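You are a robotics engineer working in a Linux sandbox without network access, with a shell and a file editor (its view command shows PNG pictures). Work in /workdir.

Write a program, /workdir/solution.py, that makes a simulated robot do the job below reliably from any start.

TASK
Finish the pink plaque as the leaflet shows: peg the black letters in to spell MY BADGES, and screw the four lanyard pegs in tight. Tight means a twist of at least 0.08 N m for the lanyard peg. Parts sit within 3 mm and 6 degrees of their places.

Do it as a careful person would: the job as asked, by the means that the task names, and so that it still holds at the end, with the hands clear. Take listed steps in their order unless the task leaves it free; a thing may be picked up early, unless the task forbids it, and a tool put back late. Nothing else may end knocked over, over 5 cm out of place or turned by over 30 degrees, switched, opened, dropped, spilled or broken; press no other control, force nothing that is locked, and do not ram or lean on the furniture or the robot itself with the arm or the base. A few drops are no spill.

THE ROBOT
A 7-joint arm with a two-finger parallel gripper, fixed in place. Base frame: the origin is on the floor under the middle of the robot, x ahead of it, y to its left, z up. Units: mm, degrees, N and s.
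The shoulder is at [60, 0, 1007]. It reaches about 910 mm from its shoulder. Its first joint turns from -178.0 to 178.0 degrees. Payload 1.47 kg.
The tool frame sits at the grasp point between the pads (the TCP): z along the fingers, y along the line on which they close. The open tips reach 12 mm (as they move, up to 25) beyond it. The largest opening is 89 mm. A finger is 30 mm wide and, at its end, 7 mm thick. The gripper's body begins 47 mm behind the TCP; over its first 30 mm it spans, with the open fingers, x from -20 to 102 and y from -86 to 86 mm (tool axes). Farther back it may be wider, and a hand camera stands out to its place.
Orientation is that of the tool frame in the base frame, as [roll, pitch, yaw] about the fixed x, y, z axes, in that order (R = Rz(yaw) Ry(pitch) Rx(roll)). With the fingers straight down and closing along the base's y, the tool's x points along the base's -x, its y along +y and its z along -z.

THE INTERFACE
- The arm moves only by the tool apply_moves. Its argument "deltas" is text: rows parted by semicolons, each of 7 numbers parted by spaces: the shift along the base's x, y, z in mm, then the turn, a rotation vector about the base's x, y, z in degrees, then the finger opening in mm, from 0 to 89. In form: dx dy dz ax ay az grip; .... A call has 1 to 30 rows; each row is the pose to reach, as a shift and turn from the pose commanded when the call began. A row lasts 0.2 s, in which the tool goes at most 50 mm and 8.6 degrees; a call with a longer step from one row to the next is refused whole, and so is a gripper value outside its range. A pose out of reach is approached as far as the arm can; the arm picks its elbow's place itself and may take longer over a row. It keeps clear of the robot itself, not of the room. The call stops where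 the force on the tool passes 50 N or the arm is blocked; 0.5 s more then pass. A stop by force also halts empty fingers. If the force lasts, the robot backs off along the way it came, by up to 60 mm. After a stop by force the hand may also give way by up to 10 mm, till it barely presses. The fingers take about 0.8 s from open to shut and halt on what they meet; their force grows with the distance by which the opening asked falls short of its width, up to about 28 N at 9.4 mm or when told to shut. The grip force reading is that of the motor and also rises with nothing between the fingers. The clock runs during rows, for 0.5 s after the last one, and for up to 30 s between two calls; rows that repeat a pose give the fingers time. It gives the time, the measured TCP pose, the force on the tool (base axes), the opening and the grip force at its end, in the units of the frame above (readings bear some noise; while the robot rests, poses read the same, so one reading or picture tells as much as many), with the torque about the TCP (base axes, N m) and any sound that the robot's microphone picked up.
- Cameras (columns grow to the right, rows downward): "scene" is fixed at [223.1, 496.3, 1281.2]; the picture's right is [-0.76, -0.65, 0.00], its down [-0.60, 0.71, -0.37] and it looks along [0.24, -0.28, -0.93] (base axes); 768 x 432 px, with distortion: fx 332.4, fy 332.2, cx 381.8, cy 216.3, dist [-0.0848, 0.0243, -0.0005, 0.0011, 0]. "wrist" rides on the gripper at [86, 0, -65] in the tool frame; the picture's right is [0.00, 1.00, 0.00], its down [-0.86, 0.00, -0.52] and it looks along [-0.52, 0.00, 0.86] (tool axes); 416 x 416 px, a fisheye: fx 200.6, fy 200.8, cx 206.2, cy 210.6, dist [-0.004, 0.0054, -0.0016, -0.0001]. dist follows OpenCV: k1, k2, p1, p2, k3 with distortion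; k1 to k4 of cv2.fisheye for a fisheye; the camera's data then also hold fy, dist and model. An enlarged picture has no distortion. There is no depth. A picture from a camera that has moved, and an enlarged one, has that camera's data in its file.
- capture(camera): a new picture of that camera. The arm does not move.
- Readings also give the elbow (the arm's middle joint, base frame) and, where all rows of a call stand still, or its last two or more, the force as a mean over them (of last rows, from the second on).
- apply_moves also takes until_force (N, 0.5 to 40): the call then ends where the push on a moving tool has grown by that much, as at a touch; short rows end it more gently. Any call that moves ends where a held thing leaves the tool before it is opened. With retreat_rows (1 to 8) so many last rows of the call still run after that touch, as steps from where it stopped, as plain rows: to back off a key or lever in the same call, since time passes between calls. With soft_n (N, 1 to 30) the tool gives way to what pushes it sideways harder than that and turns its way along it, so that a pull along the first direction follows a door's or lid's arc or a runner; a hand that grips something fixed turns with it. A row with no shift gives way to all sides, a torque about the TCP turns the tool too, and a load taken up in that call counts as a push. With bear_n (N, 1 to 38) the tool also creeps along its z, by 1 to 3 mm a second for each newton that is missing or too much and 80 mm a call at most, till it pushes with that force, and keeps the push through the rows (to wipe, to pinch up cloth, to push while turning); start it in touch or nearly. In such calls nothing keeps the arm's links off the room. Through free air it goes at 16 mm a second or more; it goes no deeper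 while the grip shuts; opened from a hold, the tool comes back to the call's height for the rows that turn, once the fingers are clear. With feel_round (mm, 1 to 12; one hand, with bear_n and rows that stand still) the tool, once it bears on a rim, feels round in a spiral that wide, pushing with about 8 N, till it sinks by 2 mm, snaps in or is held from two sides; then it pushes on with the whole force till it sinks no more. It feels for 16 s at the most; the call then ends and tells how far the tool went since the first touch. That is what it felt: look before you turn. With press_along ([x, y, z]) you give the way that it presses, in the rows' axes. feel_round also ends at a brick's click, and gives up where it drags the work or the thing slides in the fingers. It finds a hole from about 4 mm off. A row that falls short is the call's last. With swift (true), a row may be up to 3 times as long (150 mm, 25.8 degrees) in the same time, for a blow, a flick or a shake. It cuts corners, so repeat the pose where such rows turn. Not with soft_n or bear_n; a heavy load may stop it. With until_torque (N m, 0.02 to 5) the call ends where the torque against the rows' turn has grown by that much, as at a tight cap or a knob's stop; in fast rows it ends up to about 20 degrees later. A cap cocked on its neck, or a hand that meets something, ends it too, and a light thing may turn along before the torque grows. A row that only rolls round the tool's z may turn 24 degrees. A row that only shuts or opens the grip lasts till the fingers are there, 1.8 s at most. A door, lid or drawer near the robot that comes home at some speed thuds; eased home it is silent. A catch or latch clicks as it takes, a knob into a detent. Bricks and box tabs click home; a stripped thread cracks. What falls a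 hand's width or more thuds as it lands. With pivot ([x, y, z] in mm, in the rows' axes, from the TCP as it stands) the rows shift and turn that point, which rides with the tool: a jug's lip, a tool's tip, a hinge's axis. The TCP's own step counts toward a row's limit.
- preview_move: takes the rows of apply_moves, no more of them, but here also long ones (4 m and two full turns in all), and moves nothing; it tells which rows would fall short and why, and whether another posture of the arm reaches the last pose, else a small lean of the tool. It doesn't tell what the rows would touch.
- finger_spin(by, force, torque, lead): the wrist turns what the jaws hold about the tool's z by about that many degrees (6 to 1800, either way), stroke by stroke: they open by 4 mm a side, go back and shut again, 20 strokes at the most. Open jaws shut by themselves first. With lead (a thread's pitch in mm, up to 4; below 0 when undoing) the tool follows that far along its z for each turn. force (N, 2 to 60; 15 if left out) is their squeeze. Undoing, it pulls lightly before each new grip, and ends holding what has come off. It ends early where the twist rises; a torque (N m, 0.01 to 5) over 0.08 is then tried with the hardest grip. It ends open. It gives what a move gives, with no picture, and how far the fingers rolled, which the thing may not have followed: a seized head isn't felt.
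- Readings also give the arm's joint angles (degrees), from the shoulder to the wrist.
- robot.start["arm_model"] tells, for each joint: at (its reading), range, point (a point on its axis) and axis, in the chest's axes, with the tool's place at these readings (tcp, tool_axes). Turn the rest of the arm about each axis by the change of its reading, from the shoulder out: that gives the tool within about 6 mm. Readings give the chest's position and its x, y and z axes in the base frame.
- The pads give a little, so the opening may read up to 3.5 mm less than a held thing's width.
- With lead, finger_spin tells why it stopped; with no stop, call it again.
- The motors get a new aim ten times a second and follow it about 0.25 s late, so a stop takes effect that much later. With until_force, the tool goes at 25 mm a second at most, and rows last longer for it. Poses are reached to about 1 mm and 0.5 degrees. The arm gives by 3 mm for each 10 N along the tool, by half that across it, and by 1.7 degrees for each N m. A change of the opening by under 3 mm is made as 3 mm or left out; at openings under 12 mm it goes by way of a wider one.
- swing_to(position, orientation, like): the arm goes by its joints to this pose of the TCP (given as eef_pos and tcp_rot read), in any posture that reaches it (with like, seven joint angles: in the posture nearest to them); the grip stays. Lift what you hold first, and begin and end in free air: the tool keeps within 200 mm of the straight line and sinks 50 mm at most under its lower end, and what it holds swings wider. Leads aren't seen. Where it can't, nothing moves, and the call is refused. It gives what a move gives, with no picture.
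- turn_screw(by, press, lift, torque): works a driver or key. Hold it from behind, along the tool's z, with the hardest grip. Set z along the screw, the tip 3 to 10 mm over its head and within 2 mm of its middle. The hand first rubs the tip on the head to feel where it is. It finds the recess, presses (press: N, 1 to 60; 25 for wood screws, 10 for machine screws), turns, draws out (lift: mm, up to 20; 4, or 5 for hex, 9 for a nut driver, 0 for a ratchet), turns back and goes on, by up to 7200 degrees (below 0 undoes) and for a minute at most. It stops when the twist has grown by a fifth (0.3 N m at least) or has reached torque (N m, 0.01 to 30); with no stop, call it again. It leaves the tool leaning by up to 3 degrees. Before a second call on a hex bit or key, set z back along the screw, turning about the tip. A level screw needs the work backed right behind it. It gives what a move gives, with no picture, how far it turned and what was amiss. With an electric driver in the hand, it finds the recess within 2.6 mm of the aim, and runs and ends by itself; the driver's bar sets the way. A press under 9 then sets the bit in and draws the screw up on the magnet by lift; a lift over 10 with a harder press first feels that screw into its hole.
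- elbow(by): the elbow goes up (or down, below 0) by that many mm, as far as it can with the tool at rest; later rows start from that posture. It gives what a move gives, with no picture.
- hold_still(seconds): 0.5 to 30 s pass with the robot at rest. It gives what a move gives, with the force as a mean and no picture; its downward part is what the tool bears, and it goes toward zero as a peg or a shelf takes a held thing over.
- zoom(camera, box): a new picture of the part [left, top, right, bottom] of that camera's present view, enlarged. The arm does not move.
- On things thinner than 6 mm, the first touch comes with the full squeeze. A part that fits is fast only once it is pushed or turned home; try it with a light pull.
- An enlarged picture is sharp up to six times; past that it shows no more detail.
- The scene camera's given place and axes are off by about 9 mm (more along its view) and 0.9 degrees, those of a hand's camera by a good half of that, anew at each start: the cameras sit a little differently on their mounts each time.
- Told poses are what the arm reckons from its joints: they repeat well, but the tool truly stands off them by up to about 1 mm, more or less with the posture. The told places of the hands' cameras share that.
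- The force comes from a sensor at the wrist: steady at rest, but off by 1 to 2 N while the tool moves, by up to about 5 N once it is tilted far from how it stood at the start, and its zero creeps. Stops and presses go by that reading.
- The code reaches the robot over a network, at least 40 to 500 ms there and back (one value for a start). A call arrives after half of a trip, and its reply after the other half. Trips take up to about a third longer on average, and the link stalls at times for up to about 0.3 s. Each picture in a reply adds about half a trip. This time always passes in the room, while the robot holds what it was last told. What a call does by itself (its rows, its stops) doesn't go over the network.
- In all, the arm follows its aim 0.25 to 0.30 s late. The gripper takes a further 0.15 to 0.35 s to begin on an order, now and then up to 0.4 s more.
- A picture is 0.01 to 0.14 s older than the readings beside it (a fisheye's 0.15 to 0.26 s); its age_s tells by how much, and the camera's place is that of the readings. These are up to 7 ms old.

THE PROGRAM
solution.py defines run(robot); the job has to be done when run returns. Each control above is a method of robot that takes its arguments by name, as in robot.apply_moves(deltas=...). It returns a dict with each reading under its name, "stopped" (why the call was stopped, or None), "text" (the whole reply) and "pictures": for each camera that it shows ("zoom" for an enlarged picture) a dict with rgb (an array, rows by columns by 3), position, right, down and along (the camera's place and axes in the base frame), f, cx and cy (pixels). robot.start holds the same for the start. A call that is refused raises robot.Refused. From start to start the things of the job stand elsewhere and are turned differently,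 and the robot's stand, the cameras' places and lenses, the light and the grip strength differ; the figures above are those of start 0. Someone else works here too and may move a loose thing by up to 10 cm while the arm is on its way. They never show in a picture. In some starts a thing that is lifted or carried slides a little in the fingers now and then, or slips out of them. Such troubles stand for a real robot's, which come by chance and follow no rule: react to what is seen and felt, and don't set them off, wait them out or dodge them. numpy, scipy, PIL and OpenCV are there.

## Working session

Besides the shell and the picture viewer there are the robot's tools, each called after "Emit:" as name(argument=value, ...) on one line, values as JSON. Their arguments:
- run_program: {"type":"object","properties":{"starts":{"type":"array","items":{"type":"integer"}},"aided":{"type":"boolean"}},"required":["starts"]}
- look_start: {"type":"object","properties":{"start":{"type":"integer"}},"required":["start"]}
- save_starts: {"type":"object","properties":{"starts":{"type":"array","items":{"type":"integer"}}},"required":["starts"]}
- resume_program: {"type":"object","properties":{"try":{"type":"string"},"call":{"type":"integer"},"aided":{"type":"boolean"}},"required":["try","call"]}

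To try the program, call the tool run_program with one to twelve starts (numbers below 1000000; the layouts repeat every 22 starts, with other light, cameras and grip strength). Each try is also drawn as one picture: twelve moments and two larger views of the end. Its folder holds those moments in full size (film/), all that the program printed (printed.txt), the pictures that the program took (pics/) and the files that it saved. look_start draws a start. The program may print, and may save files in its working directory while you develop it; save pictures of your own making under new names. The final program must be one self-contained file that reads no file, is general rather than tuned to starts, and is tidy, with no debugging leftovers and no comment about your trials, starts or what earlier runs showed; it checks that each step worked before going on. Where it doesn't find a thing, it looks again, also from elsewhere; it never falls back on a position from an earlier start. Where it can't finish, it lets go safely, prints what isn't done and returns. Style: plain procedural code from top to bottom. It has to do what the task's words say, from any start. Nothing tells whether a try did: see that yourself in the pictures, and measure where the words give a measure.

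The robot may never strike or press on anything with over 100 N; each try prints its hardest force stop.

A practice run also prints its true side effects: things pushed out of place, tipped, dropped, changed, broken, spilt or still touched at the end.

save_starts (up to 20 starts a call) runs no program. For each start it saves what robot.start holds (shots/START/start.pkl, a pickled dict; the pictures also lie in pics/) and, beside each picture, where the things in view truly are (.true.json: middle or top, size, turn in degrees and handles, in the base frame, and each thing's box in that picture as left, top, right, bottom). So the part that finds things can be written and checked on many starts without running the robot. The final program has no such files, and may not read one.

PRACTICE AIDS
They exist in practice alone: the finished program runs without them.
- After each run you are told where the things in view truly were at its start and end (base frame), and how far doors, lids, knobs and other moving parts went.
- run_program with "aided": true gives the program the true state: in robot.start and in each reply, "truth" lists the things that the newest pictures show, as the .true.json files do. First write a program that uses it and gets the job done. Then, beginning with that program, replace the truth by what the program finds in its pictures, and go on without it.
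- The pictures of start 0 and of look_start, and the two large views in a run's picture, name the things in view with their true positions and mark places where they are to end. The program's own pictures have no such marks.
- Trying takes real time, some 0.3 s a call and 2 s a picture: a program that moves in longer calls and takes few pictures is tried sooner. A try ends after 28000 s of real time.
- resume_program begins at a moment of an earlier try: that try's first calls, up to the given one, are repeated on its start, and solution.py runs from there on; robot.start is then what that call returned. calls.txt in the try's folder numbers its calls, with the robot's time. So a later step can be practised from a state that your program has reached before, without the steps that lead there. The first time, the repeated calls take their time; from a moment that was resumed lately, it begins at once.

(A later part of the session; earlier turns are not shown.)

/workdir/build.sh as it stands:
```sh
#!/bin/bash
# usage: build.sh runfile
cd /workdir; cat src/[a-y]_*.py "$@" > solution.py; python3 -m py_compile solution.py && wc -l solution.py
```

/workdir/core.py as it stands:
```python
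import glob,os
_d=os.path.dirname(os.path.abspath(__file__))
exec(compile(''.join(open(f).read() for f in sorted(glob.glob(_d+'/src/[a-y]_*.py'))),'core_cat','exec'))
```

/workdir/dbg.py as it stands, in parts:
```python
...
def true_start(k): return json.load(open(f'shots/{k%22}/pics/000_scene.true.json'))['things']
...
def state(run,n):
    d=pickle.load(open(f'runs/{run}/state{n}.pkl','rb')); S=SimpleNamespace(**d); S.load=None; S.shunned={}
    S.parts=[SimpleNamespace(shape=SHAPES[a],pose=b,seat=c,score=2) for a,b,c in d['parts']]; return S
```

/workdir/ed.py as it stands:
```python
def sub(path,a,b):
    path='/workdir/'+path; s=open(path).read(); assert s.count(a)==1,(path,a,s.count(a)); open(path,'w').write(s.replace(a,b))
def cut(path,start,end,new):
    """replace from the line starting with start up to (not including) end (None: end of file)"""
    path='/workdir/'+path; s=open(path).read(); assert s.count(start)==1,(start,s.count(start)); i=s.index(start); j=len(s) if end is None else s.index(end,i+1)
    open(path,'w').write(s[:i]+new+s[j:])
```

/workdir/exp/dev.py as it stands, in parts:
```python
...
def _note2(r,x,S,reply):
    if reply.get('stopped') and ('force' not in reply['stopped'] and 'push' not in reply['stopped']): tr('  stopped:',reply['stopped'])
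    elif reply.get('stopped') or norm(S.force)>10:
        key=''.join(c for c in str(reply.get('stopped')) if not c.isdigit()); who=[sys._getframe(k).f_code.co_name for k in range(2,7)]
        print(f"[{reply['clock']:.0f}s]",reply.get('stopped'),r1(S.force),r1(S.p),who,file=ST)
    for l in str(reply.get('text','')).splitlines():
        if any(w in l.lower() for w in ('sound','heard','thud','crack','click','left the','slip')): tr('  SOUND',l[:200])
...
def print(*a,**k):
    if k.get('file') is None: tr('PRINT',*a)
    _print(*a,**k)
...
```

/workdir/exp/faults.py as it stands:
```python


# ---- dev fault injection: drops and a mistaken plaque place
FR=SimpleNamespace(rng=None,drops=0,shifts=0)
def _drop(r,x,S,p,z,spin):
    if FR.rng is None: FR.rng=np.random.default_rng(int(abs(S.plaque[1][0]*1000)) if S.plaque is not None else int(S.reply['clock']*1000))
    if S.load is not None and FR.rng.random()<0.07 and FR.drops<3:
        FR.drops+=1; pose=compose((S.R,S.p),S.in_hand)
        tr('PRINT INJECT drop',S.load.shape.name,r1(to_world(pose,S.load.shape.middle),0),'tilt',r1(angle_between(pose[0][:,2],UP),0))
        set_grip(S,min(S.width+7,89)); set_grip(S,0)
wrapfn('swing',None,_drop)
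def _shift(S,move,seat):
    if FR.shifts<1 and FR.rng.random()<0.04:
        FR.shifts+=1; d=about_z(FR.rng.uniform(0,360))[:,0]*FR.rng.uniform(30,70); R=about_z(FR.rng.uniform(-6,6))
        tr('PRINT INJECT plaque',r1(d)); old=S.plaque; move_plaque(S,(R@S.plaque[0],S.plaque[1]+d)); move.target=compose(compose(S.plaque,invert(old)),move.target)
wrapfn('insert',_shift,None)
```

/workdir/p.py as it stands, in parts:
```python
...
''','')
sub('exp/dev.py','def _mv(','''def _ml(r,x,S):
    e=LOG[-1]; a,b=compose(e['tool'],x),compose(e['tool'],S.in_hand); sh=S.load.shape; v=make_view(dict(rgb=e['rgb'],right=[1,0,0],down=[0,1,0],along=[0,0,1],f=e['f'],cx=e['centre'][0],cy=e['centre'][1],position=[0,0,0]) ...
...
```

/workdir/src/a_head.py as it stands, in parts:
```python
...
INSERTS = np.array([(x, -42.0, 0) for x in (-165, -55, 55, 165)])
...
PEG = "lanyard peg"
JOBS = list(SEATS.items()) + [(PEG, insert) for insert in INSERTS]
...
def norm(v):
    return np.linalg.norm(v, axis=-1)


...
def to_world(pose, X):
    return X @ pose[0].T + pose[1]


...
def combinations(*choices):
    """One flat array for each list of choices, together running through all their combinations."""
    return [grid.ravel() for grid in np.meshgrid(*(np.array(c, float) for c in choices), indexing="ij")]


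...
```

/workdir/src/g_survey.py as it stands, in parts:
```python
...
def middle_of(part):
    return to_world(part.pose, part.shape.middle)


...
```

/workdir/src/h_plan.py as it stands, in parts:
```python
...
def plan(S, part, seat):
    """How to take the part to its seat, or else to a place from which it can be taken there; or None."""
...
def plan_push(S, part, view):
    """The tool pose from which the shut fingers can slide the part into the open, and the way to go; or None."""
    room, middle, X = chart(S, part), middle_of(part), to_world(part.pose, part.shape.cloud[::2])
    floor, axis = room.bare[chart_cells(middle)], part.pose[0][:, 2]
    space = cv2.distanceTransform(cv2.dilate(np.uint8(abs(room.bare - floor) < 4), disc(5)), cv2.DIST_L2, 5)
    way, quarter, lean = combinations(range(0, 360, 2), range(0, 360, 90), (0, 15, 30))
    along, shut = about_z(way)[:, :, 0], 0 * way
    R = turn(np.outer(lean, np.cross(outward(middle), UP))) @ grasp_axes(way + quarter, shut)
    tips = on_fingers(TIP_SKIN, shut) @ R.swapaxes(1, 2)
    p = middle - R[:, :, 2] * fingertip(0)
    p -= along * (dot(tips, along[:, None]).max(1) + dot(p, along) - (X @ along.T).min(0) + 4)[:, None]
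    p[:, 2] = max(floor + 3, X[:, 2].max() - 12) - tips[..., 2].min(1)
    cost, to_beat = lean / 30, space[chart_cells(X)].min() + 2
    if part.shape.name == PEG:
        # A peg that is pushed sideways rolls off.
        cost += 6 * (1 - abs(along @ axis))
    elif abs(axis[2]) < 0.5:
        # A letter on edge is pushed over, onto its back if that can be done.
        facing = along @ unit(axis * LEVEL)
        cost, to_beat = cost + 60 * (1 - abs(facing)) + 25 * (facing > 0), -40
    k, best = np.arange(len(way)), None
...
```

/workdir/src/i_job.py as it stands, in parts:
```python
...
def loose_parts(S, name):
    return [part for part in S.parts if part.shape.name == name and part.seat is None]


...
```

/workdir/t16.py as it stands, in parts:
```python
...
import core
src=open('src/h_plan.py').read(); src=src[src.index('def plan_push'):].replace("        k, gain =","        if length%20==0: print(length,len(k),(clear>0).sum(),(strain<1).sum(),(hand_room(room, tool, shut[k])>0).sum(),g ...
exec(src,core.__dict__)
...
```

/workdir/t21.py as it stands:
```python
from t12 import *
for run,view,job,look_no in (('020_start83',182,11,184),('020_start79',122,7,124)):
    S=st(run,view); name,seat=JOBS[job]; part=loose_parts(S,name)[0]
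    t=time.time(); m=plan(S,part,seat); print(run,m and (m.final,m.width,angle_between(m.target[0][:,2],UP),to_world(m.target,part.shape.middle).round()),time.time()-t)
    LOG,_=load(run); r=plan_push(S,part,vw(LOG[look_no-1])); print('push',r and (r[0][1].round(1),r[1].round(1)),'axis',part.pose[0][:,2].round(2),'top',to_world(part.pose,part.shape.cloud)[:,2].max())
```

```bash
cd /workdir && export OMP_NUM_THREADS=1 OPENBLAS_NUM_THREADS=1 && python3 - <<'E'
from ed import *
sub('src/h_plan.py',"way, quarter, lean = combinations(range(0, 360, 2), range(0, 360, 90), (0, 15, 30))","way, quarter, lean, depth = combinations(range(0, 360, 2), range(0, 360, 90), (0, 15, 30), (12, 18))")
sub('src/h_plan.py',"p[:, 2] = max(floor + 3, X[:, 2].max() - 12) - tips[..., 2].min(1)","p[:, 2] = np.maximum(floor + 3, X[:, 2].max() - depth) - tips[..., 2].min(1)")
sub('src/h_plan.py',"cost, to_beat = lean / 30, space","cost, to_beat = lean / 30 + (18 - depth) / 2, space")
E
/usr/bin/time -f "%es %MKB" python3 t21.py
cat > t22.py <<'E'
"""first-survey states: which parts get a direct move, with and without the spare reach"""
from dbg import *
import core,sys
for run in sys.argv[1:]:
    out=[]
    for reach in (0.0,12.0):
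        core.SPARE_REACH=reach; S=state(run,1); s=''
        for job,(name,seat) in enumerate(JOBS):
            moves=[m for m in (core.plan(S,p,seat) for p in loose_parts(S,name)) if m]
            if not moves: s+='!'; continue
            m=min(moves,key=lambda m:(not m.final,m.cost)); s+='.' if m.final else 'd'
            if not m.final:
                m.part.pose=m.target; m2=core.plan(S,m.part,seat)
                if not(m2 and m2.final): s+='?'
            m.part.pose=(S.plaque[0],to_world(S.plaque,seat)); m.part.seat=job
        out.append(s)
    print(run,*out,flush=True)
E
ls -d runs/020_start* runs/019_start* runs/017_start* | wc -l; python3 - <<'E'
import glob,os
seen={}
for d in sorted(glob.glob('/workdir/runs/0[12][0-9]_start*'),reverse=True):
    if os.path.exists(d+'/state1.pkl') and int(d.split('/')[-1][:3])>=17: seen.setdefault(int(d.split('start')[1])%22,d.split('/')[-1])
open('/workdir/layouts.txt','w').write('\n'.join(seen[k] for k in sorted(seen))); print(len(seen))
E
(head -11 layouts.txt | xargs timeout 560 python3 t22.py > o1.txt 2>&1 &  tail -n +12 layouts.txt | xargs timeout 560 python3 t22.py > o2.txt 2>&1; wait); cat o1.txt o2.txt
```

```text
36
22
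019_start44 ...d......dd ...d......dd
019_start45 .........ddd .........ddd
019_start46 ...........d ...........d
020_start69 .......d.... ....d..d....
019_start48 ..........dd ..........dd
020_start71 ...........d ...........d
020_start72 ...........d ...........d
019_start51 ...........d ...........d
021_start74 ..........dd ..........dd
020_start75 ............ ............
019_start54 ..........dd ..........dd
020_start77 ..........d! .......d..d!
019_start56 ..........dd ..........dd
020_start79 ............ ............
020_start80 ...........d ...........d
020_start81 ..........dd ..........dd
020_start82 .........ddd .........ddd
020_start83 ..........dd ..........dd
019_start62 ...........d ...........d
019_start63 .......d.... .......d....
020_start86 ...........d ...........d
018_start43 ..........dd ..........ddbash: /usr/bin/time: No such file or directory
```

```bash
cd /workdir && export OMP_NUM_THREADS=1 OPENBLAS_NUM_THREADS=1 && time python3 t21.py; ls -d runs/*_start{11,33,55,77} 2>/dev/null; grep "MOVE lany\|PUSH" runs/*_start{11,33,55,77}/trace.txt 2>/dev/null | cut -c1-190 | head -30; python3 - <<'E'
from dbg import *
S=state('020_start77',1)
for p in loose_parts(S,PEG):
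    print(middle_of(p).round(),p.pose[0][:,2].round(2),[ (m and ('F' if m.final else 'd')) for m in (plan(S,p,s) for s in INSERTS)])
for t in true_start(11):
    if 'peg' in t['name']: print(t['middle'])
E
```

```text
020_start83 (False, np.float64(17.9), np.float64(115.0), array([519., 196., 773.])) 0.44916605949401855
push None axis [-0.04 -0.88 -0.47] top 775.9503591350672
020_start79 None 2.7125673294067383
push (array([476.4, 333.9, 787.1]), array([-11.2, -16.6,   0. ])) axis [-0.57 -0.82 -0.  ] top 774.9682284207596
runs/014_start11
runs/017_start11
runs/018_start33
runs/020_start77
runs/014_start11/trace.txt:[613s #88 c304] MOVE lanyard peg final at [443.0, 223.0, 751.0] tilt 85.0 cost 4.0 w 25.9 theta 90.0 pitch -45.0 roll 0.0 q [13.0, 30.0, 0.0, 115.0, 38.0, 64.0, -1
runs/014_start11/trace.txt:[810s #96 c356] MOVE lanyard peg final at [485.0, 191.0, 751.0] tilt 83.0 cost 5.3 w 25.9 theta -90.0 pitch 70.0 roll 0.0 q [27.0, 26.0, 0.0, 115.0, -7.0, 50.0, -2
runs/014_start11/trace.txt:[1013s #103 c404] MOVE lanyard peg final at [765.0, 140.0, 751.0] tilt 82.0 cost 8.3 w 25.9 theta -80.0 pitch 85.0 roll 0.0 q [8.0, 66.0, 0.0, 49.0, 10.0, 61.0, 10
runs/017_start11/trace.txt:[720s #101 c382] MOVE lanyard peg final at [444.0, 223.0, 751.0] tilt 85.0 cost 4.0 w 25.9 theta 90.0 pitch -45.0 roll 0.0 q [13.0, 29.0, 0.0, 115.0, 38.0, 64.0, -
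runs/017_start11/trace.txt:[923s #109 c433] MOVE lanyard peg final at [485.0, 191.0, 752.0] tilt 83.0 cost 5.3 w 25.9 theta -90.0 pitch 70.0 roll 0.0 q [27.0, 26.0, 0.0, 115.0, -7.0, 50.0, -
runs/017_start11/trace.txt:[1124s #117 c485] MOVE lanyard peg DETOUR at [765.0, 139.0, 752.0] tilt 82.0 cost 1.2 w 25.9 theta -90.0 pitch 90.0 roll 0.0 q [12.0, 60.0, 0.0, 60.0, -3.0, 53.0, 
runs/017_start11/trace.txt:[1176s #120 c511] MOVE lanyard peg final at [313.0, 472.0, 767.0] tilt 82.0 cost 3.4 w 25.9 theta 90.0 pitch -20.0 roll 0.0 q [83.0, 59.0, 0.0, 70.0, -44.0, 97.0, 
runs/017_start11/trace.txt:[1376s #128 c560] MOVE lanyard peg DETOUR at [606.0, 127.0, 751.0] tilt 83.0 cost 105.5 w 25.0 theta -90.0 pitch 82.0 roll 0.0 q [12.0, 30.0, 0.0, 109.0, 1.0, 40.0
runs/017_start11/trace.txt:[1422s #135 c583] MOVE lanyard peg DETOUR at [608.0, 126.0, 752.0] tilt 82.0 cost 105.5 w 25.0 theta 90.0 pitch -82.0 roll 0.0 q [12.0, 30.0, 0.0, 108.0, 0.0, 41.0
runs/017_start11/trace.txt:[1474s #142 c608] MOVE lanyard peg DETOUR at [605.0, 132.0, 752.0] tilt 82.0 cost 106.5 w 25.0 theta 90.0 pitch -82.0 roll 0.0 q [13.0, 30.0, 0.0, 108.0, -0.0, 42.
runs/017_start11/trace.txt:[1595s #159 c672] MOVE lanyard peg DETOUR at [610.0, 129.0, 752.0] tilt 82.0 cost 106.5 w 25.0 theta -90.0 pitch 82.0 roll 0.0 q [13.0, 30.0, 0.0, 108.0, 0.0, 41.0
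runs/017_start11/trace.txt:[1645s #166 c694] MOVE lanyard peg DETOUR at [611.0, 128.0, 751.0] tilt 82.0 cost 107.5 w 25.0 theta -90.0 pitch 82.0 roll 0.0 q [13.0, 31.0, 0.0, 107.0, 0.0, 42.0
runs/017_start11/trace.txt:[1711s #173 c728] MOVE lanyard peg final at [317.0, 474.0, 768.0] tilt 83.0 cost 3.1 w 25.9 theta 90.0 pitch -40.0 roll 0.0 q [75.0, 54.0, 0.0, 70.0, -27.0, 90.0, 
runs/018_start33/trace.txt:[886s #115 c405] MOVE lanyard peg final at [443.0, 223.0, 752.0] tilt 82.0 cost 3.1 w 25.9 theta 90.0 pitch -40.0 roll 0.0 q [12.0, 31.0, 0.0, 114.0, 39.0, 67.0, -
runs/018_start33/trace.txt:[954s #122 c435] MOVE lanyard peg DETOUR at [765.0, 140.0, 751.0] tilt 82.0 cost 1.2 w 25.9 theta -90.0 pitch 90.0 roll 0.0 q [12.0, 60.0, 0.0, 59.0, -3.0, 53.0, 2
runs/018_start33/trace.txt:[1011s #125 c460] MOVE lanyard peg final at [313.0, 472.0, 768.0] tilt 82.0 cost 4.6 w 25.9 theta 90.0 pitch -55.0 roll 0.0 q [72.0, 36.0, 0.0, 98.0, -27.0, 62.0, 
runs/018_start33/trace.txt:[1214s #133 c506] MOVE lanyard peg DETOUR at [508.0, 184.0, 751.0] tilt 83.0 cost 6.1 w 50.0 theta -99.0 pitch 73.0 roll -65.0 q [20.0, 24.0, 0.0, 120.0, 4.0, 42.0
runs/018_start33/trace.txt:[1284s #140 c539] MOVE lanyard peg final at [315.0, 459.0, 767.0] tilt 83.0 cost 5.3 w 25.9 theta -90.0 pitch 70.0 roll 0.0 q [62.0, 35.0, 0.0, 98.0, -3.0, 60.0, -
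runs/018_start33/trace.txt:[1491s #148 c584] MOVE lanyard peg DETOUR at [605.0, 129.0, 754.0] tilt 87.0 cost 7.3 w 50.0 theta -60.0 pitch 90.0 roll 78.0 q [20.0, 30.0, 0.0, 115.0, -56.0, 33.
runs/018_start33/trace.txt:[1518s #151 c596] MOVE lanyard peg None PUSH
runs/018_start33/trace.txt:[1528s #152 c600] PUSH [606.3, 127.3, 752.3] ([643.1, 162.8, 767.2], [-36.0, -34.7, 0.0], [16.0, 40.0, 0.0, 94.0, 0.0, 46.0, -28.0])
runs/018_start33/trace.txt:[1585s #157 c623] MOVE lanyard peg final at [580.0, 91.0, 752.0] tilt 82.0 cost 5.6 w 25.9 theta -90.0 pitch 75.0 roll 0.0 q [7.0, 25.0, 0.0, 120.0, 12.0, 32.0, 10
runs/020_start77/trace.txt:[2198s #234 c831] MOVE lanyard peg final at [443.0, 223.0, 753.0] tilt 82.0 cost 3.1 w 25.9 theta 90.0 pitch -40.0 roll 0.0 q [13.0, 31.0, 0.0, 114.0, 39.0, 66.0, 
runs/020_start77/trace.txt:[2270s #241 c861] MOVE lanyard peg final at [485.0, 190.0, 752.0] tilt 81.0 cost 7.2 w 25.9 theta 90.0 pitch -55.0 roll 0.0 q [30.0, 36.0, 0.0, 99.0, -11.0, 70.0, 
runs/020_start77/trace.txt:[2485s #249 c910] MOVE lanyard peg DETOUR at [764.0, 139.0, 752.0] tilt 83.0 cost 1.2 w 25.9 theta -90.0 pitch 90.0 roll 0.0 q [12.0, 61.0, 0.0, 59.0, -3.0, 54.0, 
runs/020_start77/trace.txt:[2570s #256 c945] MOVE lanyard peg final at [312.0, 472.0, 768.0] tilt 82.0 cost 4.0 w 25.9 theta 90.0 pitch -35.0 roll 0.0 q [79.0, 48.0, 0.0, 84.0, -38.0, 82.0, 
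runs/020_start77/trace.txt:[2778s #264 c993] MOVE lanyard peg None PUSH
runs/020_start77/trace.txt:[2787s #265 c997] PUSH [605.7, 127.5, 752.2] ([580.8, 99.8, 772.3], [77.0, 85.5, 0.0], [11.0, 28.0, 0.0, 114.0, 0.0, 38.0, -37.0])
runs/020_start77/trace.txt:[2856s #270 c1019] MOVE lanyard peg final at [682.0, 209.0, 752.0] tilt 82.0 cost 5.6 w 25.9 theta 90.0 pitch -35.0 roll 0.0 q [15.0, 38.0, 0.0, 106.0, 104.0, 24.0
[443. 222. 752.] [ 0.69 -0.71  0.13] ['F', 'F', 'F', 'F']
[485. 191. 753.] [0.6  0.79 0.13] ['F', 'F', 'F', 'F']
[606. 127. 753.] [-0.66 -0.73  0.15] [None, None, None, None]
[764. 140. 752.] [ 0.98 -0.13  0.13] ['d', 'd', 'd', 'd']
real	0m11.221s
user	0m9.567s
sys	0m1.634s
Traceback (most recent call last):
  File "<stdin>", line 6, in <module>
KeyError: 'middle'
```

```bash
cd /workdir && python3 - <<'E'
from ed import *
sub('exp/dev.py',"elif reply.get('stopped') or norm(S.force)>10:","elif (reply.get('stopped') and 'as much as was asked' not in reply['stopped']) or norm(S.force)>10:")
E
rm -rf old/src_023; cp -r src old/src_023; ./build.sh exp/dev.py exp/faults.py
```

```text
1895 solution.py
```

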